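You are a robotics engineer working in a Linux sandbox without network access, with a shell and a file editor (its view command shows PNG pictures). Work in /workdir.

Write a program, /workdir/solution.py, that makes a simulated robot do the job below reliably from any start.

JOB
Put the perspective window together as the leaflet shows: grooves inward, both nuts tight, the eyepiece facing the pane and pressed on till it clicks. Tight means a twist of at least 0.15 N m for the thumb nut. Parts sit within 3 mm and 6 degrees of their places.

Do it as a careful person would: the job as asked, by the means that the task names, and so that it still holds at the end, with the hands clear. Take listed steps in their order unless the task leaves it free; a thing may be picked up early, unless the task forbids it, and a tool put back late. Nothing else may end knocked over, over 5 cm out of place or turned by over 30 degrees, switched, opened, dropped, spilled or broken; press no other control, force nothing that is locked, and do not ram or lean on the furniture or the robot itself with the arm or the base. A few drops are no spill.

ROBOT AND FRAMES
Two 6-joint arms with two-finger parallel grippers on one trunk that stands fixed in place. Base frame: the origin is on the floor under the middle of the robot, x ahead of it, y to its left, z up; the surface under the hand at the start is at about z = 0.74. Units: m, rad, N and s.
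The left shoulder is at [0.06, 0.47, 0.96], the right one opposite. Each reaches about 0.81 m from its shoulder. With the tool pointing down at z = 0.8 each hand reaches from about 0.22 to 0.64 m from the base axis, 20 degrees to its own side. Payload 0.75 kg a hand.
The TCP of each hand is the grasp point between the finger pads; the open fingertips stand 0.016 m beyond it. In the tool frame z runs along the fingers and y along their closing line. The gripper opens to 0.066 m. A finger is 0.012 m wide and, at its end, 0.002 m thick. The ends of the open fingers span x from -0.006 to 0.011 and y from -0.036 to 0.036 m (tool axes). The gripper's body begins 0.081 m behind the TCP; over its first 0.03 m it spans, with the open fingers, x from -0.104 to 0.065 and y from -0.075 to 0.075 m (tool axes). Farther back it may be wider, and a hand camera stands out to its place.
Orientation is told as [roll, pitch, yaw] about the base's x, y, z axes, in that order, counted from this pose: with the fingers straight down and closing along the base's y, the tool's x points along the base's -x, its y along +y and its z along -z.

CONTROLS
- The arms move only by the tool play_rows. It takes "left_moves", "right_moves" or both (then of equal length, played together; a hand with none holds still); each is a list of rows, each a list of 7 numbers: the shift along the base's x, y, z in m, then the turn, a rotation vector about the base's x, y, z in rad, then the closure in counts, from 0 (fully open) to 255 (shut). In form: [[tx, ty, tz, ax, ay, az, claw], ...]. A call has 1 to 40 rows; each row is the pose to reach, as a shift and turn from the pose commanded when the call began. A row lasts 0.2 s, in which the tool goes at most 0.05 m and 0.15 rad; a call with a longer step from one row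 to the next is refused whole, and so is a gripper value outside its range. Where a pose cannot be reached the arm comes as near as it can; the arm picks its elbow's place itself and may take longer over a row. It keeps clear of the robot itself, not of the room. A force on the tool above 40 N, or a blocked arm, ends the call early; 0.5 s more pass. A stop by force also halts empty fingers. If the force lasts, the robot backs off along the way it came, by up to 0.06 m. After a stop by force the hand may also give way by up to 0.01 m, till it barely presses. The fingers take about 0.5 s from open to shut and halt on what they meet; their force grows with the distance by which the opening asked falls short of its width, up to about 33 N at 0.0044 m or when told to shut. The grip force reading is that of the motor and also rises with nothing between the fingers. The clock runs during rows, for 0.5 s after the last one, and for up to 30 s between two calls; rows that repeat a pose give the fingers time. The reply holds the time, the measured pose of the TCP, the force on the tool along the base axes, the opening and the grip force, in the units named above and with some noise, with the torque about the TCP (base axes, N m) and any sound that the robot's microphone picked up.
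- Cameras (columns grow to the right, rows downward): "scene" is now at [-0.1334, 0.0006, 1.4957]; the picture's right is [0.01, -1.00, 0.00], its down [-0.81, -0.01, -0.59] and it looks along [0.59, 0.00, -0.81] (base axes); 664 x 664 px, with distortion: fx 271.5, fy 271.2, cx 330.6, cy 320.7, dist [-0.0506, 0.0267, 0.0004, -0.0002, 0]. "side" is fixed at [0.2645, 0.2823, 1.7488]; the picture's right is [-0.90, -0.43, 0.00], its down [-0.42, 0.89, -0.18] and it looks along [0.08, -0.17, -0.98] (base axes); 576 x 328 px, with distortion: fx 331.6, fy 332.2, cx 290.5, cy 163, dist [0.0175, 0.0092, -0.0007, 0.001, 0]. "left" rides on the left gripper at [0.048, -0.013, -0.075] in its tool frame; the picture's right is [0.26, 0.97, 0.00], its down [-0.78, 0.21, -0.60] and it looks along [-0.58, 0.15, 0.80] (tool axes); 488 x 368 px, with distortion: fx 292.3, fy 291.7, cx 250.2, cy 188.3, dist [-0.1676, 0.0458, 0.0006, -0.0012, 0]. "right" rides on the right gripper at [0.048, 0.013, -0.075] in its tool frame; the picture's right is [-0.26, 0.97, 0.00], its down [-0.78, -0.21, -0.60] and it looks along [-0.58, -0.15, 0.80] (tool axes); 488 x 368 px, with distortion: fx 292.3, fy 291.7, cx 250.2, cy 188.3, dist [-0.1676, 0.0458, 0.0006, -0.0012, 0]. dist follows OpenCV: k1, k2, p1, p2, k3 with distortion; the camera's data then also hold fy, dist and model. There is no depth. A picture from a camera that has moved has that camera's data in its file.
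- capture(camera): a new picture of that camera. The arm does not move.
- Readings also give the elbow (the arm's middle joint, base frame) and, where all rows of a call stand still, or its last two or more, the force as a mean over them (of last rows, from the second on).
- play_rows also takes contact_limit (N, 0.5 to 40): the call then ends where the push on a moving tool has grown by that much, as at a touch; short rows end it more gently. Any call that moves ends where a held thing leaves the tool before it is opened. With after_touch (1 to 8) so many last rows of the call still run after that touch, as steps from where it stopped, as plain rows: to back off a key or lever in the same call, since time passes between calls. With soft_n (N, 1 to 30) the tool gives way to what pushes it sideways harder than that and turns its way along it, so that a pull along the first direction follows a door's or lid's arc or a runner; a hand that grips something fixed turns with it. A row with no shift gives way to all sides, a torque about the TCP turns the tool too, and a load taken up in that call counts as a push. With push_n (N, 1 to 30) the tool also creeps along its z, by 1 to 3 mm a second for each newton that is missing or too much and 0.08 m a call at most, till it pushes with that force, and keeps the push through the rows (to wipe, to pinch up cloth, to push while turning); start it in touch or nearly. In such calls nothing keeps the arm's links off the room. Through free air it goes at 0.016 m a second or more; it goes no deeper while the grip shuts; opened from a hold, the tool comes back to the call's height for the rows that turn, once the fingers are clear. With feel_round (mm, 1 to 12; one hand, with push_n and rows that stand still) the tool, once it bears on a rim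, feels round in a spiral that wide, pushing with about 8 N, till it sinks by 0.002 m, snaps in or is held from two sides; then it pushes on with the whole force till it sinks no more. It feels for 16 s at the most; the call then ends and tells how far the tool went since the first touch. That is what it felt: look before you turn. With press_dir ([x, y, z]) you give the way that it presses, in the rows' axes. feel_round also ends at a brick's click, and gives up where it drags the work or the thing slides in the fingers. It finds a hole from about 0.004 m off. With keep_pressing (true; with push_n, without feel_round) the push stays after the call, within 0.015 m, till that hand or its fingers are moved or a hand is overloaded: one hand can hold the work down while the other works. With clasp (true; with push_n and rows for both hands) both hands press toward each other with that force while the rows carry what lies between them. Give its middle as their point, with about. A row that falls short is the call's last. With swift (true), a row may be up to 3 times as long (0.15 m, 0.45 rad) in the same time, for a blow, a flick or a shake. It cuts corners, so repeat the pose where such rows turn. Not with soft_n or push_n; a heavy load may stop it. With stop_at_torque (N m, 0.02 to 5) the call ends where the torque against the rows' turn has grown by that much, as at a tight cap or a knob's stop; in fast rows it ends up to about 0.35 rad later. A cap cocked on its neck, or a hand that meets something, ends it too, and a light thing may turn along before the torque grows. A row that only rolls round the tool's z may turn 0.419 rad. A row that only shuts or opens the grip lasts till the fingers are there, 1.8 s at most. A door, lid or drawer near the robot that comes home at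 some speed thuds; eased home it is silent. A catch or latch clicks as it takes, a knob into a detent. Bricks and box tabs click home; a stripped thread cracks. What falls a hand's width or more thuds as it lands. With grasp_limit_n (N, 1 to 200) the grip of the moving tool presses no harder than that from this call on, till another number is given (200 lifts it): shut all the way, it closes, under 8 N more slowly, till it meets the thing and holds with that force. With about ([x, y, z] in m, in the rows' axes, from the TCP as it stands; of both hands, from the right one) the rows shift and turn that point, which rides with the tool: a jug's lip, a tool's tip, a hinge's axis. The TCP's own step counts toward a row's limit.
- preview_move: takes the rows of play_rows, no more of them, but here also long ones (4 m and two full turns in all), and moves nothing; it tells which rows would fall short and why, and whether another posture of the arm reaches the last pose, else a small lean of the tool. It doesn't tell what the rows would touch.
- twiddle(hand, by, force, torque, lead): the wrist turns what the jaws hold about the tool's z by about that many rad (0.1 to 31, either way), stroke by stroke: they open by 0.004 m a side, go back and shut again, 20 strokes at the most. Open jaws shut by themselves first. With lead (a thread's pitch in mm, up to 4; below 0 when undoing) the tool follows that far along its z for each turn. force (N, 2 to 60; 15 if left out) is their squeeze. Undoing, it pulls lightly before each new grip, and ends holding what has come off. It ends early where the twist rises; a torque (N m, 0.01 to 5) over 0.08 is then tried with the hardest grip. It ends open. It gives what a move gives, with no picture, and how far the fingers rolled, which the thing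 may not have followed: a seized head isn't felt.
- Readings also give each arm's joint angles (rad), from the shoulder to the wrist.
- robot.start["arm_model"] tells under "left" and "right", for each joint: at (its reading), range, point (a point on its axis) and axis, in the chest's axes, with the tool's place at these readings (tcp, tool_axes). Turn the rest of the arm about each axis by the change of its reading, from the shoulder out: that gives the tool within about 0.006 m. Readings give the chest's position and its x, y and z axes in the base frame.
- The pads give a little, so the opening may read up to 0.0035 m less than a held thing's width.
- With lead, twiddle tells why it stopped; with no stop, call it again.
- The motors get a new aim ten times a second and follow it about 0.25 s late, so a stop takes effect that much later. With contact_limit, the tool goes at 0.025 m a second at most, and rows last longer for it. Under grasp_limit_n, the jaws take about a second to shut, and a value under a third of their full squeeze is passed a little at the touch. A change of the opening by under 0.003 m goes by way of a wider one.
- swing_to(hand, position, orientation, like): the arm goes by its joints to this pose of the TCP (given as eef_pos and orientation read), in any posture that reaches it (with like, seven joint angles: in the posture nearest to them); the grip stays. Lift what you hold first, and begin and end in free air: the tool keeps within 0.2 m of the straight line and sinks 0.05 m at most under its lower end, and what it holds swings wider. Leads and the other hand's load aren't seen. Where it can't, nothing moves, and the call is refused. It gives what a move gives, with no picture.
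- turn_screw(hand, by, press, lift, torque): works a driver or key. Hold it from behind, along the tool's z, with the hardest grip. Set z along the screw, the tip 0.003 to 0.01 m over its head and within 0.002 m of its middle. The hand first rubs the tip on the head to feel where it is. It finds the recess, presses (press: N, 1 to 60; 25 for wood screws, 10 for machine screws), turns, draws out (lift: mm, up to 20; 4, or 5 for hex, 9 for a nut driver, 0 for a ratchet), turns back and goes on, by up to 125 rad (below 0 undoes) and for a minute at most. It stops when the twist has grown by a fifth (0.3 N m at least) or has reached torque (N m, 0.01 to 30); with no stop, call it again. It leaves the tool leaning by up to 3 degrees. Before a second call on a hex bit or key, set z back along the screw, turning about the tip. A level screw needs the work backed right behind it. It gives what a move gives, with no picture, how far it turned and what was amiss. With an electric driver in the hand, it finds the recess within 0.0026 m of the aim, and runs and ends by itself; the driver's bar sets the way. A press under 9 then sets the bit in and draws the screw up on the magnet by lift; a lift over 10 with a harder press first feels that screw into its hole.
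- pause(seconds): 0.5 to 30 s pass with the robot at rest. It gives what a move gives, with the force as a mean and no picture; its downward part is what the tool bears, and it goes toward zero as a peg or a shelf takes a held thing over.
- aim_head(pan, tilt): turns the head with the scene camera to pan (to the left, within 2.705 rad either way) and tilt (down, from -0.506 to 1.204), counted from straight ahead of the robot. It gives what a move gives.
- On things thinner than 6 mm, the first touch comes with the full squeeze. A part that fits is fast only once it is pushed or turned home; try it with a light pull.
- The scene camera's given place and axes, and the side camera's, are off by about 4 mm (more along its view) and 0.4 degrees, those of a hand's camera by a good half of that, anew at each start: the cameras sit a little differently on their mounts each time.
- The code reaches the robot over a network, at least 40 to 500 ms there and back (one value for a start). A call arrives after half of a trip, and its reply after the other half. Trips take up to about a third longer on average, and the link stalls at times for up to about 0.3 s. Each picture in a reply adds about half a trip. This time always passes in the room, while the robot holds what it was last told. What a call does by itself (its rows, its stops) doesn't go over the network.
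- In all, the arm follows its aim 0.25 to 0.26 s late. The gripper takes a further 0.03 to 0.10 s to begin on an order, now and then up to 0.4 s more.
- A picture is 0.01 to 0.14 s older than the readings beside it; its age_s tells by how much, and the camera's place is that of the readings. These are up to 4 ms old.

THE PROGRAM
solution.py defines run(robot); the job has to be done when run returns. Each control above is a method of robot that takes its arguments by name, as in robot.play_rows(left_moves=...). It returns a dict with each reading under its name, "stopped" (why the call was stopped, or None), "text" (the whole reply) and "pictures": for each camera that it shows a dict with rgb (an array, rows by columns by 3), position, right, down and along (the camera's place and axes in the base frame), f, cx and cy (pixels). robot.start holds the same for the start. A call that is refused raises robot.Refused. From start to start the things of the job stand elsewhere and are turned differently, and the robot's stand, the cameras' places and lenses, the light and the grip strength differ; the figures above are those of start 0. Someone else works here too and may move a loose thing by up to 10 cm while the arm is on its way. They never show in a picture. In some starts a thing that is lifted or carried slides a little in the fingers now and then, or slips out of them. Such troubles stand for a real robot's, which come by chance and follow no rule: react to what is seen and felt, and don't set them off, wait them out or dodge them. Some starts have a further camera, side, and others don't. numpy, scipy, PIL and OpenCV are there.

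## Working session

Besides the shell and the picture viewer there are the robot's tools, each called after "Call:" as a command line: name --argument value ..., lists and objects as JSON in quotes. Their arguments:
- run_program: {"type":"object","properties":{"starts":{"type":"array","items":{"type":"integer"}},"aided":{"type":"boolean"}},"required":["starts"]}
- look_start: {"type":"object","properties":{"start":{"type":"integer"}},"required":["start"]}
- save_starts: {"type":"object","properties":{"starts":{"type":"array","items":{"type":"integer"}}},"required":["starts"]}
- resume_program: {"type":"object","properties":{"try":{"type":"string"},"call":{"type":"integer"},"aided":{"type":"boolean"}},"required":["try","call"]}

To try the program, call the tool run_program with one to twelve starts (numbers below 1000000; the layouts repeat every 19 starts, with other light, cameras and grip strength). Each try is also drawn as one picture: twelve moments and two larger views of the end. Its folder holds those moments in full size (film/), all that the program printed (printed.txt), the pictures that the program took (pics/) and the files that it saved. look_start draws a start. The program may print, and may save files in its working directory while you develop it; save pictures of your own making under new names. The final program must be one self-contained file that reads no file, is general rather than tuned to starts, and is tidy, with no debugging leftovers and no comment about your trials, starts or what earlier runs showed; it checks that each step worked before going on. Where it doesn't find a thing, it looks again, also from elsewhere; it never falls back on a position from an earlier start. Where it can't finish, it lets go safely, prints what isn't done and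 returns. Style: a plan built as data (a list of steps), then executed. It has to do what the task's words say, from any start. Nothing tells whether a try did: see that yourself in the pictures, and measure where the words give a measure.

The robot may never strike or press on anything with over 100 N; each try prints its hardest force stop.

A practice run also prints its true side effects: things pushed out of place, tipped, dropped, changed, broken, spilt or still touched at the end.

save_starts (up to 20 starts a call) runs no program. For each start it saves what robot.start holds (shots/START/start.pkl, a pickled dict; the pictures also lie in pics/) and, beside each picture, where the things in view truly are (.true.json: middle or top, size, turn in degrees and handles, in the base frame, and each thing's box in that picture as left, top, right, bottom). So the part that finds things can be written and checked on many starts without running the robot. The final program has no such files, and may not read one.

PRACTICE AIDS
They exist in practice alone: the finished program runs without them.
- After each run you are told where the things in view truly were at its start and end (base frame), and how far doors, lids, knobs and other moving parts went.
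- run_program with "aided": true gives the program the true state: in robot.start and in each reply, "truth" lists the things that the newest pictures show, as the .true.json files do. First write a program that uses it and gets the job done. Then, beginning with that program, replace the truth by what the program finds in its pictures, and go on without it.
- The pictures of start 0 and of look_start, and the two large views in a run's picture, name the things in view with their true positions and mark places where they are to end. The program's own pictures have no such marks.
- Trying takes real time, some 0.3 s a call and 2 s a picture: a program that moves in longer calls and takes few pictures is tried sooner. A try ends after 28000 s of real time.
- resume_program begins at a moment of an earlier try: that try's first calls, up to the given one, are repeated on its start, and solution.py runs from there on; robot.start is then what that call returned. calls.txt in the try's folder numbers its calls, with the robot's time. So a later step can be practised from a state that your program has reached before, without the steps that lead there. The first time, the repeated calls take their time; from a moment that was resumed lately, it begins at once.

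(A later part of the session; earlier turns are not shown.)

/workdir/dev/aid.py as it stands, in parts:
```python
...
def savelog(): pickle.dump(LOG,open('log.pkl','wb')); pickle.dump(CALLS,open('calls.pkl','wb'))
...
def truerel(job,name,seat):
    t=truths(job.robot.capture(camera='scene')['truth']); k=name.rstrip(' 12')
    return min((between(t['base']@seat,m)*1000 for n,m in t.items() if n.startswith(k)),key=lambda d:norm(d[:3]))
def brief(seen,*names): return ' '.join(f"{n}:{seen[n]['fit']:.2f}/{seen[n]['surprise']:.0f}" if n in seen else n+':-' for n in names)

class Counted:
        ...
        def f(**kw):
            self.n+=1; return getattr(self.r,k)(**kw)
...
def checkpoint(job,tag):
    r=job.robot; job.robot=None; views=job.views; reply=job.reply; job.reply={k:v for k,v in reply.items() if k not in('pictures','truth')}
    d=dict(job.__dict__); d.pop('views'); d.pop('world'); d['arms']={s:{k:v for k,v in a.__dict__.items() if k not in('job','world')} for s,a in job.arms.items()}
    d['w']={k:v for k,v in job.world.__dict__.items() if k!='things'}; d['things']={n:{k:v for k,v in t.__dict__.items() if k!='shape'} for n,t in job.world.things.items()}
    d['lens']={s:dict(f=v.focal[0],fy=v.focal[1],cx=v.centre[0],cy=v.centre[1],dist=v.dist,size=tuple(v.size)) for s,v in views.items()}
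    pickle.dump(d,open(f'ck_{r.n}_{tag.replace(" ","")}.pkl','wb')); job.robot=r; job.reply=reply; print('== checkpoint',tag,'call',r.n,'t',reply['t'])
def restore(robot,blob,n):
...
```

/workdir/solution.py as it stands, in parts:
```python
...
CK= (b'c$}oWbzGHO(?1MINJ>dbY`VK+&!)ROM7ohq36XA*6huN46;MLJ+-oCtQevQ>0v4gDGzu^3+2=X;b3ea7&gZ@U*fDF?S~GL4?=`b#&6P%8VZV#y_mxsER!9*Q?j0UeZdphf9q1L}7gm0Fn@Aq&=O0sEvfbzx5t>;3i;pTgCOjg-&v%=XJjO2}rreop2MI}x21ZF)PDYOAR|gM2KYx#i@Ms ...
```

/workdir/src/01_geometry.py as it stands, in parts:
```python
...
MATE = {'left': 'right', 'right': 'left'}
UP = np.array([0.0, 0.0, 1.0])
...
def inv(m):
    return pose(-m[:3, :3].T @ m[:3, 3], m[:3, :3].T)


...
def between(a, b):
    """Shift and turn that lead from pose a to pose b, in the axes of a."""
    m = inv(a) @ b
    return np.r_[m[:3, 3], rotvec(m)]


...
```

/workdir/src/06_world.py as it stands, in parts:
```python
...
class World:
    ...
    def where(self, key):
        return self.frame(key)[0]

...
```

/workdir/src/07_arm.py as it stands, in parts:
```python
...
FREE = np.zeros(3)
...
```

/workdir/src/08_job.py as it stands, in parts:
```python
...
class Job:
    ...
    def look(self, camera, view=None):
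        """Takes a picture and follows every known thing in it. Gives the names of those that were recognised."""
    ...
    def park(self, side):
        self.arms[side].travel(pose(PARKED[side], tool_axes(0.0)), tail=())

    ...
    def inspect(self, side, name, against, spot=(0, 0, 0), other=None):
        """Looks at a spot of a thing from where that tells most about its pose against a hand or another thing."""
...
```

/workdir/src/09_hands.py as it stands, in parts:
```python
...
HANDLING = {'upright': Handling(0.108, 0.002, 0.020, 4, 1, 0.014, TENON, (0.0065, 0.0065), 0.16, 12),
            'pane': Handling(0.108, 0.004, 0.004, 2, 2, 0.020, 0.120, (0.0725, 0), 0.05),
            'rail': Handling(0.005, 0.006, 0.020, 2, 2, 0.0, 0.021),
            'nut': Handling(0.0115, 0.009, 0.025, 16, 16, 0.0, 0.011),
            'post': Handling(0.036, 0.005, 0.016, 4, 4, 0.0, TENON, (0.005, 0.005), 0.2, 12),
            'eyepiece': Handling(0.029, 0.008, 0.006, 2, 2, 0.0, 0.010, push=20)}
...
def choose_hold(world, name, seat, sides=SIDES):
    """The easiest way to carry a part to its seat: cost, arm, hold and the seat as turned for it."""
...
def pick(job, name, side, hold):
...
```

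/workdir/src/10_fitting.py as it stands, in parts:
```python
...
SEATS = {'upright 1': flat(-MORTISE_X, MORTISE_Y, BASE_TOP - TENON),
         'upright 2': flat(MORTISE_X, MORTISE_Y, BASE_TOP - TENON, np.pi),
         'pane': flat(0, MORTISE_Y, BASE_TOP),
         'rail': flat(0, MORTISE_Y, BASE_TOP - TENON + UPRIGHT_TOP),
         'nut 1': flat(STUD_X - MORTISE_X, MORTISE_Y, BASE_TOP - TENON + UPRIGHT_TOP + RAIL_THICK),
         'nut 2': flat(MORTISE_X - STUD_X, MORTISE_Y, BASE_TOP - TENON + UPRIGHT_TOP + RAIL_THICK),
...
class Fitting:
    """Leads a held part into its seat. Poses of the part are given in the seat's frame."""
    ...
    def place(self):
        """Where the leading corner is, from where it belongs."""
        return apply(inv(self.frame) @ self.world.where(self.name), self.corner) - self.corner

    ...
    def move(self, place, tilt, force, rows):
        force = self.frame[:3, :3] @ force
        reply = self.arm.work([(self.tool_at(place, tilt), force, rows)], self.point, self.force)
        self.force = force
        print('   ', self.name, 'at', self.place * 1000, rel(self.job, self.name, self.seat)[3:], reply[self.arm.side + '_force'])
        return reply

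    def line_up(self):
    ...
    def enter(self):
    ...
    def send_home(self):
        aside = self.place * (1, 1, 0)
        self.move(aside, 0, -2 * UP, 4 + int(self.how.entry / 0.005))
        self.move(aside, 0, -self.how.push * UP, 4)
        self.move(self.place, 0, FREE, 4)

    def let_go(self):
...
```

```bash
cd /workdir && cat src/08_job.py src/09_hands.py src/10_fitting.py
```

```text
THINGS = ('base', 'upright holder', 'pane holder', 'rail', 'rail rest', 'upright 1', 'upright 2', 'pane',
          'post', 'eyepiece', 'nut 1', 'nut 2')
SLIP = (0.0015, 0.0001, 0.0015, 0.002, 0.025, 0.002)
PARKED = {'left': (0.3, 0.42, 1.08), 'right': (0.3, -0.42, 1.08)}


class Job:
    def __init__(self, robot):
        self.robot, self.world = robot, World(THINGS)
        self.arms = {side: Arm(self, side) for side in SIDES}
        self.shaken = set()
        self.note(robot.start)
        self.lens_bias, self.views = {}, {side: View(side, robot.start['pictures'][side]) for side in SIDES}
        for side in SIDES:
            tool, given = forward(side, self.world.readings[side]), self.views[side].given
            self.world.mounts[side] = pose(LENS[side], tool[:3, :3].T @ given[:3, :3])
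            self.lens_bias[side] = given[:3, 3] - apply(tool, LENS[side])
        for arm in self.arms.values():
            arm.relax()

    def note(self, reply):
        self.reply = reply
        for side in SIDES:
            axes = Rotation.from_euler('xyz', reply[side + '_orientation']).as_matrix() @ FINGERS_DOWN
            self.read(side, pose(reply[side + '_eef_pos'], axes))
            self.world.widths[side] = reply[side + '_width']

    def read(self, side, tool):
        q = solve(side, tool)
        moved = abs(q - self.world.readings.get(side, q)).max()
        self.world.loosen(side, np.sqrt(moved) * np.array([4, 6, 8, 10, 10, 10]) * 1e-4)
        self.world.readings[side] = q

    def call(self, control, **arguments):
        reply = getattr(self.robot, control)(**arguments)
        self.note(reply)
        self.shaken |= {side for side in SIDES if side + '_moves' in arguments or arguments.get('hand') == side}
        return reply

    def picture(self, camera):
        return self.take_in(camera, self.robot.capture(camera=camera)['pictures'][camera])

    def take_in(self, camera, picture):
        view = View(camera, picture)
        if camera in SIDES:
            self.read(camera, pose(-self.lens_bias[camera]) @ view.given @ inv(self.world.mounts[camera]))
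        self.world.new_picture()
        return view

    def look(self, camera, view=None):
        """Takes a picture and follows every known thing in it. Gives the names of those that were recognised."""
        view, seen = view or self.picture(camera), {}
        while self.shaken:
            side = self.shaken.pop()
            for thing in self.world.carried(side):
                self.world.unsettle(thing.name, self.world.where(side), SLIP)
        for name, thing in self.world.things.items():
            found = self.world.match(view, name) if thing.known else None
            if found and found['fit'] > 0.45 and found['surprise'] < 30 and found['count'] > 25:
                self.world.accept(view, name, found)
                seen[name] = found
        return seen

    def park(self, side):
        self.arms[side].travel(pose(PARKED[side], tool_axes(0.0)), tail=())

    def go(self, side, target, claw=None, **options):
        """Travels to a pose; the other arm makes way if it has to."""
        goal = solve(side, target)
        if self.world.clearance(side, goal, obstacles=())[0] < 0.015 or self.arms[side].route(goal) is None:
            self.park(MATE[side])
        self.arms[side].travel(target, claw, **options)

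    def viewpoints(self, side, spot):
        """Postures from which a hand's camera looks at a spot."""
        mount, toward, tools = self.world.mount(side), bearing(spot - SHOULDER[side]), []
        for turn, lean in itertools.product(np.arange(-1.5, 1.6, 0.5), (-0.3, 0.0, 0.3, 0.6)):
            for axes in (tool_axes(toward + turn, lean), tool_axes(toward + turn + np.pi, -lean - 0.9)):
                ray = axes @ mount[:3, :3] @ [0, -0.2, 1]
                tools += [pose(spot - ray / norm(ray) * far - axes @ mount[:3, 3], axes) for far in (0.15, 0.2, 0.26, 0.34)]
        postures = solve(side, np.array(tools))
        return postures[slack(postures) > 0.03]

    def inspect(self, side, name, against, spot=(0, 0, 0), other=None):
        """Looks at a spot of a thing from where that tells most about its pose against a hand or another thing."""
        world, arm = self.world, self.arms[side]
        postures = np.vstack([arm.joints, self.viewpoints(side, apply(world.where(name), spot))])
        postures = postures[world.clearance(side, postures, other=other) > 0.025]
        costs = [np.sqrt(world.foresee(self.views[side], q, name, against) @ [1, 1, 0.3, 0.002, 0.002, 0.002])
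                 * (1 + 0.06 * norm(q - arm.joints)) for q in postures]
        for q in postures[np.argsort(costs)[:8]]:
            if abs(q - arm.joints).max() < 1e-6:
                return self.look(side)
            if arm.route(q) is not None:
                arm.travel(forward(side, q), tail=(0, 0))
                return self.look(side)
        return {}


# ---------------------------------------------------------------- taking hold

@dataclass
class Handling:
    """How a kind of part is held and put in."""
    height: float  # where it is pinched, above its foot
    depth: float  # and how far beyond the TCP
    width: float
    sides: int  # from how many sides it can be pinched
    turns: int  # in how many turns it fits its seat
    lift: float  # how deep it stands in its holder
    entry: float  # how far above its seat it first touches
    corner: tuple = (0.0, 0.0)  # the corner of its foot that goes in first
    tilt: float = 0.0  # by how much that corner is tipped down
    push: float = 3.0  # the force that sends it home

    def holds(self, leans):
        """Tool poses in the part's frame."""
        return np.array([pose((0, 0, self.height), tool_axes(2 * np.pi * k / self.sides, lean)) @ pose((0, 0, -self.depth))
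                         for k in range(self.sides) for lean in leans])


HANDLING = {'upright': Handling(0.108, 0.002, 0.020, 4, 1, 0.014, TENON, (0.0065, 0.0065), 0.16, 12),
            'pane': Handling(0.108, 0.004, 0.004, 2, 2, 0.020, 0.120, (0.0725, 0), 0.05),
            'rail': Handling(0.005, 0.006, 0.020, 2, 2, 0.0, 0.021),
            'nut': Handling(0.0115, 0.009, 0.025, 16, 16, 0.0, 0.011),
            'post': Handling(0.036, 0.005, 0.016, 4, 4, 0.0, TENON, (0.005, 0.005), 0.2, 12),
            'eyepiece': Handling(0.029, 0.008, 0.006, 2, 2, 0.0, 0.010, push=20)}
RESTS = {'upright': 'upright holder', 'pane': 'pane holder', 'rail': 'rail rest'}
LEANS = np.arange(-0.9, 0.91, 0.15)


def claw_for(width):
    return int(np.clip(255 * (1 - width / OPEN), 0, 255))


def hover_height(name, world):
    """How far above its hold the hand is clear of the part."""
    thing = world.things[name]
    return np.max(thing.shape.boxes, (0, 1))[2] - HANDLING[thing.kind].height + 0.035


def choose_hold(world, name, seat, sides=SIDES):
    """The easiest way to carry a part to its seat: cost, arm, hold and the seat as turned for it."""
    kind = world.things[name].kind
    how, start, options = HANDLING[kind], world.where(name), []
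    holds = how.holds([0.0] if kind == 'nut' else LEANS)
    seats = np.array([seat @ flat(0, 0, 0, 2 * np.pi * k / how.turns) for k in range(how.turns)])
    for side in sides:
        taking = np.max([strain(solve(side, raised(start, h) @ holds)) for h in (0, hover_height(name, world))], 0)
        giving = np.max([strain(solve(side, raised(seats, h)[:, None] @ holds)) for h in (0, how.entry + 0.02)], 0)
        costs = 0.5 * taking + giving + 1.5 * (1 + holds[:, 2, 2])
        options += [(costs[k, i], side, holds[i], seats[k]) for k, i in zip(*np.nonzero(np.isfinite(costs)))]
    others, width = world.obstacles([name]), min(how.width + 0.024, OPEN)
    for cost, side, hold, end in sorted(options, key=lambda o: o[0])[:120]:
        postures = solve(side, np.array([raised(m @ hold, h) for m in (start, end) for h in (0, 0.02, 0.04)]))
        if world.clearance(side, postures, width, (), others, ()).min() > -0.001:
            return cost, side, hold, end
    return None


def pick(job, name, side, hold):
    world, arm = job.world, job.arms[side]
    kind = world.things[name].kind
    how, claw = HANDLING[kind], claw_for(HANDLING[kind].width + 0.024)
    job.go(side, raised(world.where(name) @ hold, hover_height(name, world)), claw)
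    if not {name, RESTS.get(kind)} & set(job.look(side)):
        raise Trouble('the %s is not where it was' % name)
    arm.glide(raised(world.where(name) @ hold, 0.002))
    arm.settle(world.where(name) @ hold, 0.0012)
    arm.grip(255)
    if abs(arm.width - how.width + 0.0015) > 0.003:
        raise Trouble('the fingers did not close on the %s' % name)
    world.unsettle(name, arm.tool, (0.0007, 0.002, 0.0005, 0.02, 0.01, 0.03))
    world.hand_over(name, side)
    centre_in_fingers(world, name, hold)
    if kind in RESTS:
        world.loosen(RESTS[kind], (0.002, 0.002, 0, 0, 0, 0.02))
    arm.rise(how.lift + 0.025)


def centre_in_fingers(world, name, hold):
    """Flat pads put a part midway between them and square to them."""
    side = world.things[name].parent
    world.fuse(lambda: world.relative(world.frame(name), world.frame(side)), hold,
               np.diag(1 / np.square([1, 0.0005, 1, 0.01, 10, 10 if name.startswith('nut') else 0.01])))


# ---------------------------------------------------------------- putting in

SEATS = {'upright 1': flat(-MORTISE_X, MORTISE_Y, BASE_TOP - TENON),
         'upright 2': flat(MORTISE_X, MORTISE_Y, BASE_TOP - TENON, np.pi),
         'pane': flat(0, MORTISE_Y, BASE_TOP),
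         'rail': flat(0, MORTISE_Y, BASE_TOP - TENON + UPRIGHT_TOP),
         'nut 1': flat(STUD_X - MORTISE_X, MORTISE_Y, BASE_TOP - TENON + UPRIGHT_TOP + RAIL_THICK),
         'nut 2': flat(MORTISE_X - STUD_X, MORTISE_Y, BASE_TOP - TENON + UPRIGHT_TOP + RAIL_THICK),
         'post': flat(0, SIGHT_Y, BASE_TOP - TENON),
         'eyepiece': flat(0, SIGHT_Y, BASE_TOP - TENON + POST_TOP)}


class Fitting:
    """Leads a held part into its seat. Poses of the part are given in the seat's frame."""

    def __init__(self, job, name, seat):
        self.job, self.world, self.name, self.seat = job, job.world, name, seat
        thing = self.world.things[name]
        self.arm, self.how, self.force = job.arms[thing.parent], HANDLING[thing.kind], FREE
        corners = [np.array([*self.how.corner, 0]) * (a, b, 0) for a in (1, -1) for b in (1, -1)]
        self.corner = min(corners, key=self.strain_at)
        self.way = self.corner / max(norm(self.corner), 1e-9)

    @property
    def frame(self):
        return self.world.where('base') @ self.seat

    @property
    def place(self):
        """Where the leading corner is, from where it belongs."""
        return apply(inv(self.frame) @ self.world.where(self.name), self.corner) - self.corner

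    @property
    def point(self):
        return apply(inv(self.arm.tool) @ self.world.where(self.name), self.corner)

    def strain_at(self, corner):
        tipped = pose(self.how.entry * UP, rot(np.cross(UP, corner) / max(norm(corner), 1e-9) * self.how.tilt))
        return strain(solve(self.arm.side, self.frame @ tipped @ inv(self.world.where(self.name)) @ self.arm.tool))

    def tool_at(self, place, tilt=0.0):
        part = pose(place + self.corner, rot(np.cross(UP, self.way) * tilt)) @ pose(-self.corner)
        return self.frame @ part @ inv(self.world.where(self.name)) @ self.arm.tool

    def over(self, gap):
        return self.tool_at((self.how.entry + gap) * UP - 0.003 * self.way, self.how.tilt)

    def move(self, place, tilt, force, rows):
        force = self.frame[:3, :3] @ force
        reply = self.arm.work([(self.tool_at(place, tilt), force, rows)], self.point, self.force)
        self.force = force
        print('   ', self.name, 'at', self.place * 1000, rel(self.job, self.name, self.seat)[3:], reply[self.arm.side + '_force'])
        return reply

    def line_up(self):
        job, arm = self.job, self.arm
        job.go(arm.side, self.over(0.012))
        print(brief(job.look(arm.side), self.name, 'base'), self.place * 1000)
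        ahead = solve(arm.side, np.array([self.over(0.012), self.over(0), self.tool_at(FREE)]))
        print(brief(job.inspect(MATE[arm.side], self.name, 'base', other=ahead), self.name, 'base'), self.place * 1000, self.world.doubt('base', self.name) * 1000)
        arm.settle(self.over(0.003), 0.0008, self.point)
        for side in SIDES:
            print(brief(job.look(side), self.name, 'base'), self.place * 1000, self.world.doubt('base', self.name) * 1000)

    def enter(self):
        how = self.how
        mouth = how.entry * UP
        self.move(mouth - 0.003 * self.way - 0.001 * UP, how.tilt, -1.5 * UP, 5)
        for push in (0.3, 0.8, 1.3, 1.8):
            if self.place[2] < how.entry - 0.003 and self.place @ self.way > -0.001:
                break
            self.move(mouth - 0.003 * UP, how.tilt, push * self.way - 2 * UP, 4)
        if how.tilt:
            self.move(self.place * (1, 1, 0) + mouth - 0.006 * UP, 0, -2 * UP, 10)

    def send_home(self):
        aside = self.place * (1, 1, 0)
        self.move(aside, 0, -2 * UP, 4 + int(self.how.entry / 0.005))
        self.move(aside, 0, -self.how.push * UP, 4)
        self.move(self.place, 0, FREE, 4)

    def let_go(self):
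        world, arm = self.world, self.arm
        arm.grip(claw_for(self.how.width + 0.024))
        world.loosen('base', (0.004, 0.004, 0, 0, 0, 0.03))
        world.put(self.name, 'base', self.seat, (0.0003, 0.0003, 0.002, 0.015, 0.015, 0.015))
        arm.rise(hover_height(self.name, world))
        print(brief(self.job.look(MATE[arm.side]), self.name, 'base'), self.place * 1000)
```

```bash
cd /workdir && for f in dev/aid.py dev/build.sh dev/x9.py dev/x10.py dev/x11.py dev/x12.py dev/x4.py dev/see.py dev/off.py dev/calls.py dev/refit.py dev/mont.py; do echo "#### $f"; cat $f; done
```

```text
#### dev/aid.py
import pickle
np.set_printoptions(precision=1,suppress=True,linewidth=200)
TN={'window base':'base','grooved upright':'upright','grid pane':'pane','top rail':'rail','sight post':'post','thumb nut':'nut'}
def truths(lst):
    out={}; cnt={}
    for t in sorted(lst,key=lambda t:t['centre'][1]):
        k=TN.get(t['name'],t['name'])
        if k in('upright','nut'): cnt[k]=cnt.get(k,0)+1; k=f'{k} {cnt[k]}'
        out[k]=flat(*t['centre'][:2],t['foot_top_z'][0],np.radians(t['yaw']))
    return out
def lookpose(job,side,target,dist,axes,v=-0.15):
    m=job.world.mounts[side]; d=axes@m[:3,:3]@np.array([0,v,1.]); d/=norm(d)
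    return pose(np.array(target)-d*dist-axes@m[:3,3],axes)
import copy
LOG=[]
_take=Job.take_in; _match=World.match; _call=Job.call
def take_in(self,camera,picture):
    v=_take(self,camera,picture)
    p=dict(picture); p['rgb']=cv2.imencode('.png',np.asarray(p['rgb']))[1]
    LOG.append(dict(cam=camera,pic=p,before=state(self.world),res={},t=self.reply['t'])); return v
def state(w): return dict(x=w.x.copy(),cov=w.cov.copy(),rd=dict(w.readings),wd=dict(w.widths),mounts=dict(w.mounts),th={n:(t.parent,t.anchor.copy(),t.known) for n,t in w.things.items()})
def match(self,view,name):
    f=_match(self,view,name)
    if f and LOG: LOG[-1]['res'][name]=f
    return f
CALLS=[]
def call(self,control,**kw):
    r=_call(self,control,**kw)
    CALLS.append(dict(c=control,kw=kw,aim={s:np.copy(a.aim) for s,a in self.arms.items()},rd=dict(self.world.readings),r={k:v for k,v in r.items() if k not in('pictures','truth')}))
    if r['stopped'] or any(k in kw for k in('feel_round','push_n')) or control=='twiddle':
        print(f"   [{r['t']}] {control}",{k:v for k,v in kw.items() if 'moves' not in k and k!='press_dir'},'stopped:',r['stopped'],'|',' ; '.join(l for l in r['text'].split('\n') if not l.startswith(('left_','right_','chest','head','t:','left joints','right joints','stopped'))))
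    return r
Job.take_in=take_in; World.match=match; Job.call=call
def savelog(): pickle.dump(LOG,open('log.pkl','wb')); pickle.dump(CALLS,open('calls.pkl','wb'))
def show(seen): return ' '.join(f"{n}:{f['fit']:.2f}/{f['surprise']:.0f}" for n,f in seen.items())
def aided_init(job):
    tr=truths(job.robot.start['truth'])
    for n in job.world.things:
        if n in tr: job.world.put(n,None,tr[n],(.001,.001,.0001,.001,.001,.01))
    for n,t in job.world.things.items():
        if t.kind in RESTS and n in tr and RESTS[t.kind] in tr: job.world.put(n,RESTS[t.kind],inv(tr[RESTS[t.kind]])@tr[n],(.001,.001,.0002,.005,.005,.01))
    return tr
def rel(job,name,seat): return between(job.world.where('base')@seat,job.world.where(name))*1000
def truerel(job,name,seat):
    t=truths(job.robot.capture(camera='scene')['truth']); k=name.rstrip(' 12')
    return min((between(t['base']@seat,m)*1000 for n,m in t.items() if n.startswith(k)),key=lambda d:norm(d[:3]))
def brief(seen,*names): return ' '.join(f"{n}:{seen[n]['fit']:.2f}/{seen[n]['surprise']:.0f}" if n in seen else n+':-' for n in names)

class Counted:
    def __init__(self,robot,n=0): self.r=robot; self.n=n; self.start=robot.start; self.Refused=robot.Refused
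    def __getattr__(self,k):
        def f(**kw):
            self.n+=1; return getattr(self.r,k)(**kw)
        return f
def checkpoint(job,tag):
    r=job.robot; job.robot=None; views=job.views; reply=job.reply; job.reply={k:v for k,v in reply.items() if k not in('pictures','truth')}
    d=dict(job.__dict__); d.pop('views'); d.pop('world'); d['arms']={s:{k:v for k,v in a.__dict__.items() if k not in('job','world')} for s,a in job.arms.items()}
    d['w']={k:v for k,v in job.world.__dict__.items() if k!='things'}; d['things']={n:{k:v for k,v in t.__dict__.items() if k!='shape'} for n,t in job.world.things.items()}
    d['lens']={s:dict(f=v.focal[0],fy=v.focal[1],cx=v.centre[0],cy=v.centre[1],dist=v.dist,size=tuple(v.size)) for s,v in views.items()}
    pickle.dump(d,open(f'ck_{r.n}_{tag.replace(" ","")}.pkl','wb')); job.robot=r; job.reply=reply; print('== checkpoint',tag,'call',r.n,'t',reply['t'])
def restore(robot,blob,n):
    import base64,zlib
    d=pickle.loads(zlib.decompress(base64.b85decode(blob))); job=Job.__new__(Job); job.world=w=World(THINGS); w.__dict__.update(d.pop('w'))
    for k,t in d.pop('things').items(): w.things[k].__dict__.update(t)
    arms=d.pop('arms'); lens=d.pop('lens'); job.__dict__.update(d); job.robot=Counted(robot,n); job.arms={s:Arm(job,s) for s in SIDES}
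    for s in SIDES: job.arms[s].__dict__.update(arms[s])
    job.views={s:View(s,dict(l,rgb=np.zeros((l['size'][1],l['size'][0],3),np.uint8),position=(0,0,0),right=(1,0,0),down=(0,1,0),along=(0,0,1))) for s,l in lens.items()}
    return job
#### dev/build.sh
#!/bin/bash
# build.sh script [checkpoint file]  -> solution.py (dev build)
cd /workdir; cat src/*.py dev/aid.py $1 > solution.py
python - "$2" <<'P' >> solution.py
import sys,zlib,base64,re
f=sys.argv[1]
print('CK=',repr((base64.b85encode(zlib.compress(open(f,'rb').read())),int(re.search(r'ck_(\d+)_',f)[1]),re.search(r'ck_\d+_(.*)\.pkl',f)[1])) if f else None)
P
python -c "import solution"
#### dev/x9.py
def take(job,name):
    w=job.world
    cost,side,hold,end=choose_hold(w,name,w.where('base')@SEATS[name]); seat=inv(w.where('base'))@end
    print(name,side,round(cost,2),hold[:3,2]); job.park(MATE[side])
    job.inspect(side,name,side,(0,0,HANDLING[w.things[name].kind].height))
    pick(job,name,side,hold); print('width',job.arms[side].width*1000,brief(job.look(side),name),between(hold,inv(w.where(name))@job.arms[side].tool)*1000)
    return Fitting(job,name,seat)
def run(robot):
  try:
    names=list(SEATS)
    if CK: job=restore(robot,*CK[:2]); names=names[[n.replace(' ','') for n in names].index(CK[2]):]
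    else:
        job=Job(Counted(robot)); aided_init(job)
        for s in SIDES: job.look(s,job.take_in(s,robot.start['pictures'][s]))
        for s in SIDES:
            job.park(MATE[s])
            for k in range(2): job.inspect(s,'base',s)
    for name in names:
        checkpoint(job,name)
        if name=='nut 1': break
        f=take(job,name); f.line_up(); f.enter(); f.send_home(); f.let_go(); print('true',truerel(job,name,f.seat))
  finally: savelog()
#### dev/x10.py
def run(robot):
  try:
    job=restore(robot,*CK[:2]); w=job.world; name='nut 2'
    cost,side,hold,end=choose_hold(w,name,w.where('base')@SEATS[name]); seat=inv(w.where('base'))@end; arm=job.arms[side]
    print(name,side,round(cost,2),hold[:3,2]); job.park(MATE[side])
    job.inspect(side,name,side,(0,0,.01))
    pick(job,name,side,hold); print('width',arm.width*1000,brief(job.look(side),name),between(hold,inv(w.where(name))@arm.tool)*1000)
    f=Fitting(job,name,seat); f.line_up(); checkpoint(job,'lined'); f.move(.010*UP,0,-1.5*UP,5); f.move(.009*UP,0,-3*UP,4)
    print(brief(job.look(MATE[side]),name),f.place*1000)
    for k in range(4):
        r=job.call('twiddle',hand=side,by=12.6 if k<3 else 31,lead=1.0,torque=0.25); print(f.place*1000,arm.width,r[side+'_force'],r[side+'_torque'],'true',truerel(job,name,seat)[:3])
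        job.picture(MATE[side])
  finally: savelog()
#### dev/x11.py
def run(robot):
  try:
    job=restore(robot,*CK[:2]); w=job.world; name='nut 2'; side='left'; arm=job.arms[side]
    seat=SEATS[name]@flat(0,0,0,yaw_of(inv(w.where('base')@SEATS[name])@w.where(name)))
    f=Fitting(job,name,seat); f.move(.010*UP,0,-1.5*UP,5); f.move(.008*UP,0,-2*UP,4)
    z=lambda:(arm.tool[:3,3]-f.frame[:3,3])*1000
    for k in range(12):
        arm.grip(255,grasp_limit_n=15); wd=arm.width; z0=z()
        r=arm.roll(2.8); z1=z(); lag=arm.aim[5]-w.readings[side][5]
        w.hand_over(name,'base'); arm.grip(claw_for(.036)); arm.roll(-2.8)
        w.loosen(name,(.001,.001,.002,.02,.02,.1)); w.loosen('base',(.001,.001,0,0,0,.01)); s=job.look('right')
        print(k,'w',round(wd*1000,1),z0,z1,'lag',round(lag*1000),'Tz',r['left_torque'][2],r['left_force'],brief(s,name,'base'),rel(job,name,seat)[:5],'base yaw',round(np.degrees(yaw_of(w.where('base'))),1),job.reply['t'])
        g=arm.tool.copy(); g[2,3]=w.where(name)[2,3]+.0205-.0005; 
        if abs(g[2,3]-arm.tool[2,3])>.001: arm.glide(g)
        if k in(5,8): checkpoint(job,f's{k}')
        if lag>.03: break
  finally: savelog()
#### dev/x12.py
def tru(job):
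    t=truths(job.robot.capture(camera='scene')['truth']); n=max((m for k,m in t.items() if k.startswith('nut')),key=lambda m:m[2,3])
    return 'nut',n[:3,3]*1000,round(np.degrees(yaw_of(n))),'base',round(np.degrees(yaw_of(t['base'])))
def run(robot):
  try:
    job=restore(robot,*CK[:2]); w=job.world; name='nut 2'; side='left'; arm=job.arms[side]
    fr=w.where('base')@SEATS[name]; z=lambda:(arm.tool[:3,3]-fr[:3,3])*1000
    print(*tru(job))
    for k in range(4):
        arm.grip(255,grasp_limit_n=5); wd=arm.width; z0=z(); gf=job.reply['left_gripper_force']
        r=arm.roll(2.8); z1=z(); lag=arm.aim[5]-w.readings[side][5]
        arm.grip(claw_for(.036)); arm.roll(-2.8)
        print(k,'w',round(wd*1000,1),gf,z0,z1,'lag',round(lag*1000),'Tz',r['left_torque'][2],*tru(job))
    checkpoint(job,'down')
    arm.grip(255,grasp_limit_n=200); arm.work([(arm.tool,-15*UP,5)]); print(z(),job.reply['left_force'],job.reply['left_gripper_force'])
    for k in range(14):
        r=arm.roll(arm.aim[5]+.06,.02); lag=arm.aim[5]-w.readings[side][5]
        print(k,z(),'q6',round(np.degrees(w.readings[side][5]),1),'lag',round(lag*1000),'Tz',r['left_torque'][2],*(tru(job) if k%2 else ()))
        if r['left_torque'][2]>.7: break
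  finally: savelog()
#### dev/x4.py
def both(job,paths,**opt):
    rows={}
    for s,aims in paths.items():
        a=job.arms[s]; start=forward(s,a.aim)
        rows[s+'_moves']=[[*map(float, m[:3, 3] - start[:3, 3]), *map(float, rotvec(m[:3, :3] @ start[:3, :3].T)), a.claw] for m in forward(s,np.array(aims))]
        a.aim=aims[-1]
    return job.call('play_rows',**rows,**opt)
def run(robot):
  try:
    job=Job(robot); w=job.world; tr=aided_init(job); L,R=job.arms['left'],job.arms['right']
    for s in SIDES: job.look(s,job.take_in(s,robot.start['pictures'][s]))
    def base():
        t=truths(robot.capture(camera='scene')['truth'])['base']; w.put('base',None,t,(.001,.001,.0001,.001,.001,.01)); return t
    B=w.where('base')
    for s,o in (SIDES,SIDES[::-1]):
      job.arms[o].travel(pose((0.3,SHOULDER[o][1]*.7,1.05),tool_axes(0,0)))
      az=np.arctan2(*(B[:3,3]-SHOULDER[s])[1::-1])
      for dy in (-.8,.8,0):
        job.arms[s].travel(lookpose(job,s,B[:3,3],.26,tool_axes(az+dy,.35))); job.look(s)
    R.travel(pose((0.3,-.3,1.05),tool_axes(0,0)))
    for F,mv,da in ((6,(-.06,0.02),.35),(6,(0,0.02),.5)):
        B=base()
        ax=np.eye(3)[np.argmax(abs(B[1,:2]))]; half=ax@[.105,.078,0]; ax=ax*np.sign(B[1,:3]@ax)
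        def at(s,M,gap,z=0.0):
            p=apply(M,ax*(half+gap)*(1 if s=='left' else -1))+[0,0,.008+z]; az=np.arctan2(*(p-SHOULDER[s])[1::-1])
            return pose(p,tool_axes(az,.45))@pose((0,0,-.016))
        for s,a in job.arms.items():
            a.travel(at(s,B,.02,.04),255); a.glide(at(s,B,.02),tail=DITHER); a.aim+=(a.joints-solve(s,at(s,B,.02)))*.8
        r=both(job,{s:[a.aim_for(solve(s,at(s,B,g))) for g in (.015,.01,.005,.003,.003)] for s,a in job.arms.items()})
        T=pose((*mv,0))@B@flat(0,0,0,da)
        Ms=[B]*6+[pose((*(np.array(mv)*k),0))@B@flat(0,0,0,da*k) for k in np.linspace(0,1,16)]+[T]*3
        r=both(job,{s:[a.aim_for(solve(s,at(s,M,.003))) for M in Ms] for s,a in job.arms.items()},clasp=True,push_n=F)
        print([(between(at(s,T,.003),a.tool)[:3]*1000,r[s+'_force']) for s,a in job.arms.items()])
        for a in job.arms.values(): a.aim=a.aim_for(a.joints)
        both(job,{s:[a.aim_for(solve(s,at(s,T,g,z))) for g,z in ((.015,0),(.025,.01),(.03,.04),(.04,.07))] for s,a in job.arms.items()})
        t=base(); print('asked',np.array(mv)*1000,np.degrees(da),'moved',(t[:3,3]-B[:3,3])*1000,np.degrees(wrap(yaw_of(t)-yaw_of(B))))
  finally: savelog()
#### dev/see.py
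import pickle,sys
from solution import *
from dev.off import tile,ortho
def loadlog(run): return pickle.load(open(f'/workdir/runs/{run}/log.pkl','rb'))
def view(e):
    p=dict(e['pic']); p['rgb']=cv2.imdecode(p['rgb'],1); return View(e['cam'],p)
def overlay(e,names=None,sc=2,crop=None,rot=False,dots=True,pad=25):
    v=view(e); im=cv2.resize(v.rgb[...,::-1],None,fx=sc,fy=sc,interpolation=cv2.INTER_CUBIC).copy(); box=None
    for n,f in e['res'].items():
        if names and n not in names: continue
        P,_=v.outline(SHAPES[n.rstrip(' 12')],f['pose'],()); U=(v.pixels(apply(f['pose'],P))+.5)*sc-.5
        if n==crop and len(U): box=(U.min(0)-pad*sc).clip(0).astype(int),(U.max(0)+pad*sc).astype(int)
        for u in U[::2] if dots else (): cv2.circle(im,(int(round(u[0]*8)),int(round(u[1]*8))),6,(255,0,255) if f['fit']>.45 else (0,0,255),-1,cv2.LINE_AA,3)
    if box is not None: im=im[box[0][1]:box[1][1],box[0][0]:box[1][0]]
    return np.ascontiguousarray(im[::-1,::-1]) if rot else im
if __name__=='__main__':
    L=loadlog(sys.argv[1])
    if len(sys.argv)==2:
        for i,e in enumerate(L): print(i,e['t'],e['cam'],' '.join(f"{n}:{f['fit']:.2f}/{f['surprise']:.0f}" for n,f in e['res'].items() if f['count']>25))
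    else:
        ims=[overlay(L[int(i)],sc=float(sys.argv[3]),rot=L[int(i)]['cam'] in SIDES) for i in sys.argv[4:]]
        for im,i in zip(ims,sys.argv[4:]): cv2.putText(im,f"{i} {L[int(i)]['cam']} {L[int(i)]['t']}",(3,14),0,.5,(0,255,255),1)
        tile(ims,int(sys.argv[2]))
#### dev/off.py
from solution import *
def draw(job,v,names,sc=2,extra=()):
    w=job.world; im=cv2.resize(v.rgb[...,::-1],None,fx=sc,fy=sc,interpolation=cv2.INTER_CUBIC).copy(); back=inv(w.eye(v)[0])
    items=[(w.things[n].shape,back@w.where(n),w.blockers(v,n)) for n in names if w.things[n].known]+list(extra)
    for sh,m,bl in items:
        P,_=v.outline(sh,m,bl)
        for u in (v.pixels(apply(m,P))+.5)*sc-.5: cv2.circle(im,(int(round(u[0]*8)),int(round(u[1]*8))),5,(255,0,255),-1,cv2.LINE_AA,3)
    return im
def ortho(v,m,o,ex,ey,w,h,res,grid=0.01,gam=1):
    X,Y=np.meshgrid(np.arange(-w/2,w/2+1e-9,res),np.arange(h/2,-h/2-1e-9,-res))
    uv=v.pixels(apply(m,np.array(o)+X[...,None]*np.array(ex)+Y[...,None]*np.array(ey))).astype(np.float32)
    im=cv2.remap(v.rgb[...,::-1],uv,None,cv2.INTER_CUBIC); im=(255*(im/255.)**gam).astype(np.uint8)
    if grid:
        ox,oy=np.dot(o,ex),np.dot(o,ey)
        for a in np.arange(-30,31)*grid:
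            for b in np.arange(-30,31)*grid:
                u=(int(round((a-ox+w/2)/res)),int(round((h/2-b+oy)/res))); cv2.circle(im,u,2 if abs(a)<1e-9 or abs(b)<1e-9 else 1,(255,255,0),-1)
    return im
def tile(ims,cols,out='/tmp/m.png'):
    H=max(i.shape[0] for i in ims);W=max(i.shape[1] for i in ims); rows=(len(ims)+cols-1)//cols
    M=np.zeros((H*rows,W*cols,3),np.uint8)
    for k,i in enumerate(ims): M[k//cols*H:k//cols*H+i.shape[0],k%cols*W:k%cols*W+i.shape[1]]=i
    cv2.imwrite(out,M)
def replay(st,names,verbose=True,only=None):
    pics,sag,tr,start=pickle.load(open(f'runs/011_start{st}/log.pkl','rb'))
    class R: pass
    R.start=start; job=Job(R); w=job.world; out=[]
    for n in names: w.put(n,None,tr[n],(.0003,.0003,.00005,.0005,.0005,.005))
    for i,(tag,s,p,rd,wd) in enumerate(pics):
        for o in SIDES: job.read(o,forward(o,rd[o]))
        w.widths=wd; v=job.take_in(s,p); txt=''
        if tag=='pane' and 'pane holder' in names and pics[i-1][0]=='pane':
            w.loosen('pane holder',(.008,.008,0,0,0,.04))
        for n in names:
            f=w.match(v,n)
            if f:
                txt+=f" | {n} n{f['count']} {f['fit']:.2f} s{f['surprise']:.0f}"
                if f['fit']>0.5 and f['surprise']<40: w.accept(v,n,f)
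        if verbose: print(i,tag,txt)
        out.append((v,w.eye(v)[0],{n:w.where(n) for n in list(names)+list(SIDES)},dict(wd)))
    return job,out,tr
#### dev/calls.py
import pickle,sys
from solution import *
def load(run): return pickle.load(open(f'/workdir/runs/{run}/calls.pkl','rb'))
def sag(side,q):
    class A: pass
    a=A(); a.side=side; return Arm.sag(a,q)
if __name__=='__main__':
  C=load(sys.argv[1]); side=sys.argv[2]
  for i,c in enumerate(C):
    if side+'_moves' in c['kw'] and int(sys.argv[3])<=i<int(sys.argv[4]):
        r=c['r']; q=c['rd'][side]; m=forward(side,q); J=joint_twists(side,q); F=np.array(r[side+'_force']); T=np.array(r[side+'_torque'])+np.cross(m[:3,3],F)
        print(i,r['t'],len(c['kw'][side+'_moves']),'pos',m[:3,3]*1000,'err',(q-c['aim'][side]-sag(side,q))*1000,'tau',J.T@np.r_[F,T],'F',F)
#### dev/refit.py
from dev.see import *
def restore_world(e):
    w=World(THINGS); b=e['before']; w.x=b['x'].copy(); w.cov=b['cov'].copy(); w.readings=dict(b['rd']); w.widths=dict(b['wd']); w.mounts=b['mounts']
    for n,(p,a,k) in b['th'].items(): t=w.things[n]; t.parent,t.anchor,t.known=p,a,k
    return w
#### dev/mont.py
import sys,cv2,numpy as np
# mont.py out cols scale rot files...
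out=sys.argv[1]; cols=int(sys.argv[2]); sc=float(sys.argv[3]); rot=int(sys.argv[4])
ims=[]
for f in sys.argv[5:]:
    im=cv2.imread(f)
    if rot: im=im[::-1,::-1].copy()
    im=cv2.resize(im,None,fx=sc,fy=sc,interpolation=cv2.INTER_CUBIC if sc>1 else cv2.INTER_AREA)
    cv2.putText(im,f.split('/')[-1][:-4],(3,14),0,0.5,(0,255,255),1); ims.append(im)
H=max(i.shape[0] for i in ims);W=max(i.shape[1] for i in ims)
rows=(len(ims)+cols-1)//cols
M=np.zeros((H*rows,W*cols,3),np.uint8)
for k,i in enumerate(ims): M[k//cols*H:k//cols*H+i.shape[0],k%cols*W:k%cols*W+i.shape[1]]=i
cv2.imwrite(out,M)
```

View /workdir/start0/pics/000_scene.png

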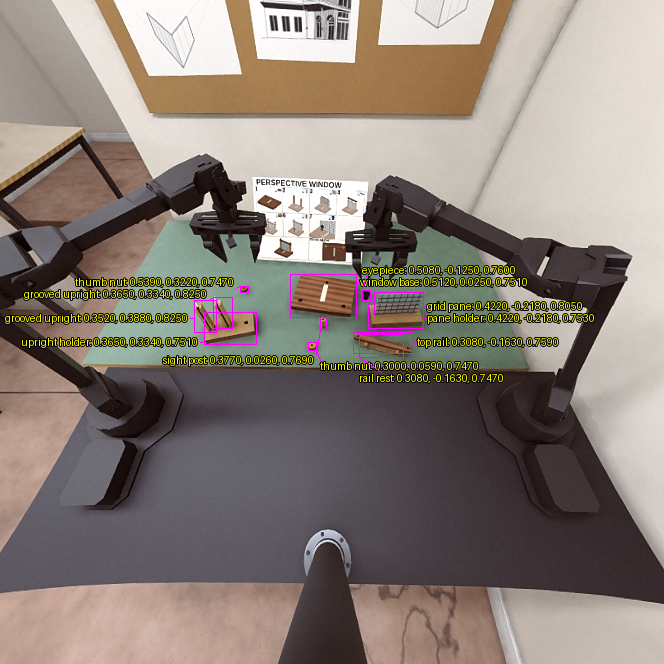

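```bash
cd /workdir && ls shots/0 shots/0/pics && cat shots/0/pics/*scene.true.json | head -c 5000; ls runs/023_start6 runs/023_start6/film; cat runs/023_start6/printed.txt | tail -40
```

```text
shots/0:
pics
start.pkl

shots/0/pics:
000_left.json
000_left.png
000_left.true.json
000_right.json
000_right.png
000_right.true.json
000_scene.json
000_scene.png
000_scene.true.json
000_side.json
000_side.png
000_side.true.json
{"time_s": 0.0, "things": [{"name": "window base", "centre": [0.512, 0.025, 0.751], "size": [0.21, 0.156, 0.022], "yaw": 81.0, "tilt": 0, "foot_top_z": [0.74, 0.762], "box": [290, 274, 356, 317]}, {"name": "grooved upright", "centre": [0.352, 0.388, 0.825], "size": [0.02, 0.02, 0.155], "yaw": -166.0, "tilt": 0, "foot_top_z": [0.748, 0.903], "box": [194, 300, 216, 332]}, {"name": "grooved upright", "centre": [0.365, 0.334, 0.825], "size": [0.02, 0.02, 0.155], "yaw": -166.0, "tilt": 0, "foot_top_z": [0.748, 0.903], "box": [213, 297, 232, 328]}, {"name": "grid pane", "centre": [0.422, -0.218, 0.805], "size": [0.145, 0.004, 0.119], "yaw": -86.0, "tilt": 0, "foot_top_z": [0.746, 0.865], "box": [374, 292, 423, 315]}, {"name": "top rail", "centre": [0.308, -0.163, 0.759], "size": [0.184, 0.02, 0.01], "yaw": -106.0, "tilt": 0, "foot_top_z": [0.754, 0.764], "box": [353, 332, 413, 353]}, {"name": "sight post", "centre": [0.377, 0.026, 0.769], "size": [0.016, 0.016, 0.058], "yaw": 35.0, "tilt": 0, "foot_top_z": [0.74, 0.798], "box": [320, 317, 326, 329]}, {"name": "thumb nut", "centre": [0.3, 0.059, 0.747], "size": [0.025, 0.024, 0.014], "yaw": -164.0, "tilt": 0, "foot_top_z": [0.74, 0.754], "box": [308, 342, 316, 350]}, {"name": "thumb nut", "centre": [0.539, 0.322, 0.747], "size": [0.025, 0.024, 0.014], "yaw": -161.0, "tilt": 0, "foot_top_z": [0.74, 0.754], "box":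 [240, 286, 248, 292]}, {"name": "eyepiece", "centre": [0.508, -0.125, 0.76], "size": [0.028, 0.018, 0.04], "yaw": 60.0, "tilt": 0, "foot_top_z": [0.74, 0.78], "box": [362, 290, 370, 300]}, {"name": "rail rest", "centre": [0.308, -0.163, 0.747], "size": [0.14, 0.044, 0.014], "yaw": -106.0, "tilt": 0, "foot_top_z": [0.74, 0.754], "box": [359, 334, 403, 357]}, {"name": "pane holder", "centre": [0.422, -0.218, 0.753], "size": [0.17, 0.08, 0.026], "yaw": -86.0, "tilt": 0, "foot_top_z": [0.74, 0.766], "box": [368, 303, 423, 328]}, {"name": "upright holder", "centre": [0.365, 0.334, 0.751], "size": [0.16, 0.08, 0.022], "yaw": -76.0, "tilt": 0, "foot_top_z": [0.74, 0.762], "box": [204, 312, 256, 344]}]}runs/023_start6:
calls.pkl
calls.txt
ck_222_down.pkl
film
film.png
log.pkl
pics
printed.txt
solution.py

runs/023_start6/film:
00_367s.png
01_389s.png
02_436s.png
03_451s.png
04_475s.png
05_485s.png
06_500s.png
07_504s.png
08_511s.png
09_515s.png
10_522s.png
11_522s.png
nut [345.  67. 893.] 53 base 94
0 w 24.8 4.2 [-1.1 -1.3 20.9] [-1.6 -0.9 20.2] lag 12 Tz 0.13 nut [345.  67. 893.] 110 base 94
   [468.3] play_rows {} stopped: stopped in row 15 (left hand): the held thing left the tool; the commanded pose is now the measured one | 
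1 w 23.6 6.7 [-2.2 -0.  19.4] [-0.6 -0.2 19.6] lag 2 Tz -0.15 nut [345.  67. 892.] -151 base 94
   [479.1] play_rows {} stopped: stopped in row 5 (left hand): the held thing left the tool; the commanded pose is now the measured one | 
2 w 24.0 3.3 [-1.1  0.3 21.4] [-3.8 -2.2 21.9] lag 2 Tz -0.09 nut [347.  68. 892.] -152 base 93
   [488.6] play_rows {} stopped: stopped in row 5 (left hand): the held thing left the tool; the commanded pose is now the measured one | 
3 w 23.6 6.4 [-3.3 -1.6 22.8] [-4.2 -2.2 23.2] lag 4 Tz -0.17 nut [347.  68. 892.] -153 base 93
== checkpoint down call 222 t 493.2
[-3.5 -1.5 23.5] [1.6, -2.1, 10.7] 32.8
0 [-2.2 -0.4 23.4] q6 -157.6 lag 10 Tz 0.28
1 [-1.5  0.2 23. ] q6 -154.0 lag 7 Tz 0.33 nut [344.  70. 892.] -154 base 93
2 [-1.3  0.5 22.9] q6 -150.8 lag 12 Tz 0.35
3 [-1.2  0.6 22.8] q6 -147.5 lag 15 Tz 0.34 nut [345.  69. 892.] -157 base 93
4 [-1.2  0.7 22.6] q6 -144.3 lag 18 Tz 0.38
5 [-1.2  0.7 22.5] q6 -140.7 lag 16 Tz 0.39 nut [345.  69. 892.] -162 base 93
6 [-1.4  0.6 22.5] q6 -137.2 lag 14 Tz 0.41
7 [-1.8  0.3 22.5] q6 -133.7 lag 13 Tz 0.39 nut [345.  70. 892.] -163 base 93
8 [-2.1 -0.  22.4] q6 -130.3 lag 14 Tz 0.33
9 [-2.5 -0.2 22.4] q6 -126.9 lag 15 Tz 0.4 nut [345.  70. 892.] -166 base 92
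10 [-2.7 -0.1 22.5] q6 -123.3 lag 11 Tz 0.45
11 [-2.7 -0.2 22.4] q6 -120.3 lag 20 Tz 0.46 nut [345.  70. 892.] -172 base 91
12 [-2.8 -0.5 22.4] q6 -116.7 lag 16 Tz 0.3
13 [-3.2 -1.  22.3] q6 -113.1 lag 14 Tz 0.28 nut [346.  70. 892.] -174 base 89
```

```bash
cd /workdir && cat > dev/x13.py <<'E'
def take(job,name):
    w=job.world
    cost,side,hold,end=choose_hold(w,name,w.where('base')@SEATS[name]); seat=inv(w.where('base'))@end
    print(name,side,round(cost,2),hold[:3,2]); job.park(MATE[side])
    job.inspect(side,name,side,(0,0,HANDLING[w.things[name].kind].height))
    pick(job,name,side,hold); print('width',job.arms[side].width*1000,brief(job.look(side),name),between(hold,inv(w.where(name))@job.arms[side].tool)*1000)
    return Fitting(job,name,seat)
def run(robot):
  try:
    job=restore(robot,*CK[:2]); w=job.world
    name='post'; f=take(job,name); f.line_up(); f.enter(); f.send_home(); f.let_go(); print('true',truerel(job,name,f.seat))
    checkpoint(job,'eyepiece')
    name='eyepiece'; f=take(job,name); f.line_up(); checkpoint(job,'eyelined')
    f.move(.008*UP,0,-1.5*UP,5)
    for F in (2,4,7,10,14,18,22):
        r=f.move(f.place*(1,1,0)+min(f.place[2],.003)*UP,0,-F*UP,4); print(F,[l for l in r['text'].split('\n') if not l.startswith(('left','right','chest','head'))],[k for k in r if not k.startswith(('left','right'))],truerel(job,name,f.seat))
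    f.move(f.place,0,FREE,4); f.let_go(); print('true',truerel(job,name,f.seat))
  finally: savelog()
E
ls runs/020_start6/*.pkl; dev/build.sh dev/x13.py runs/020_start6/ck_139_nut1.pkl
```

```text
runs/020_start6/calls.pkl
runs/020_start6/ck_106_rail.pkl
runs/020_start6/ck_139_nut1.pkl
runs/020_start6/ck_74_pane.pkl
runs/020_start6/log.pkl
```

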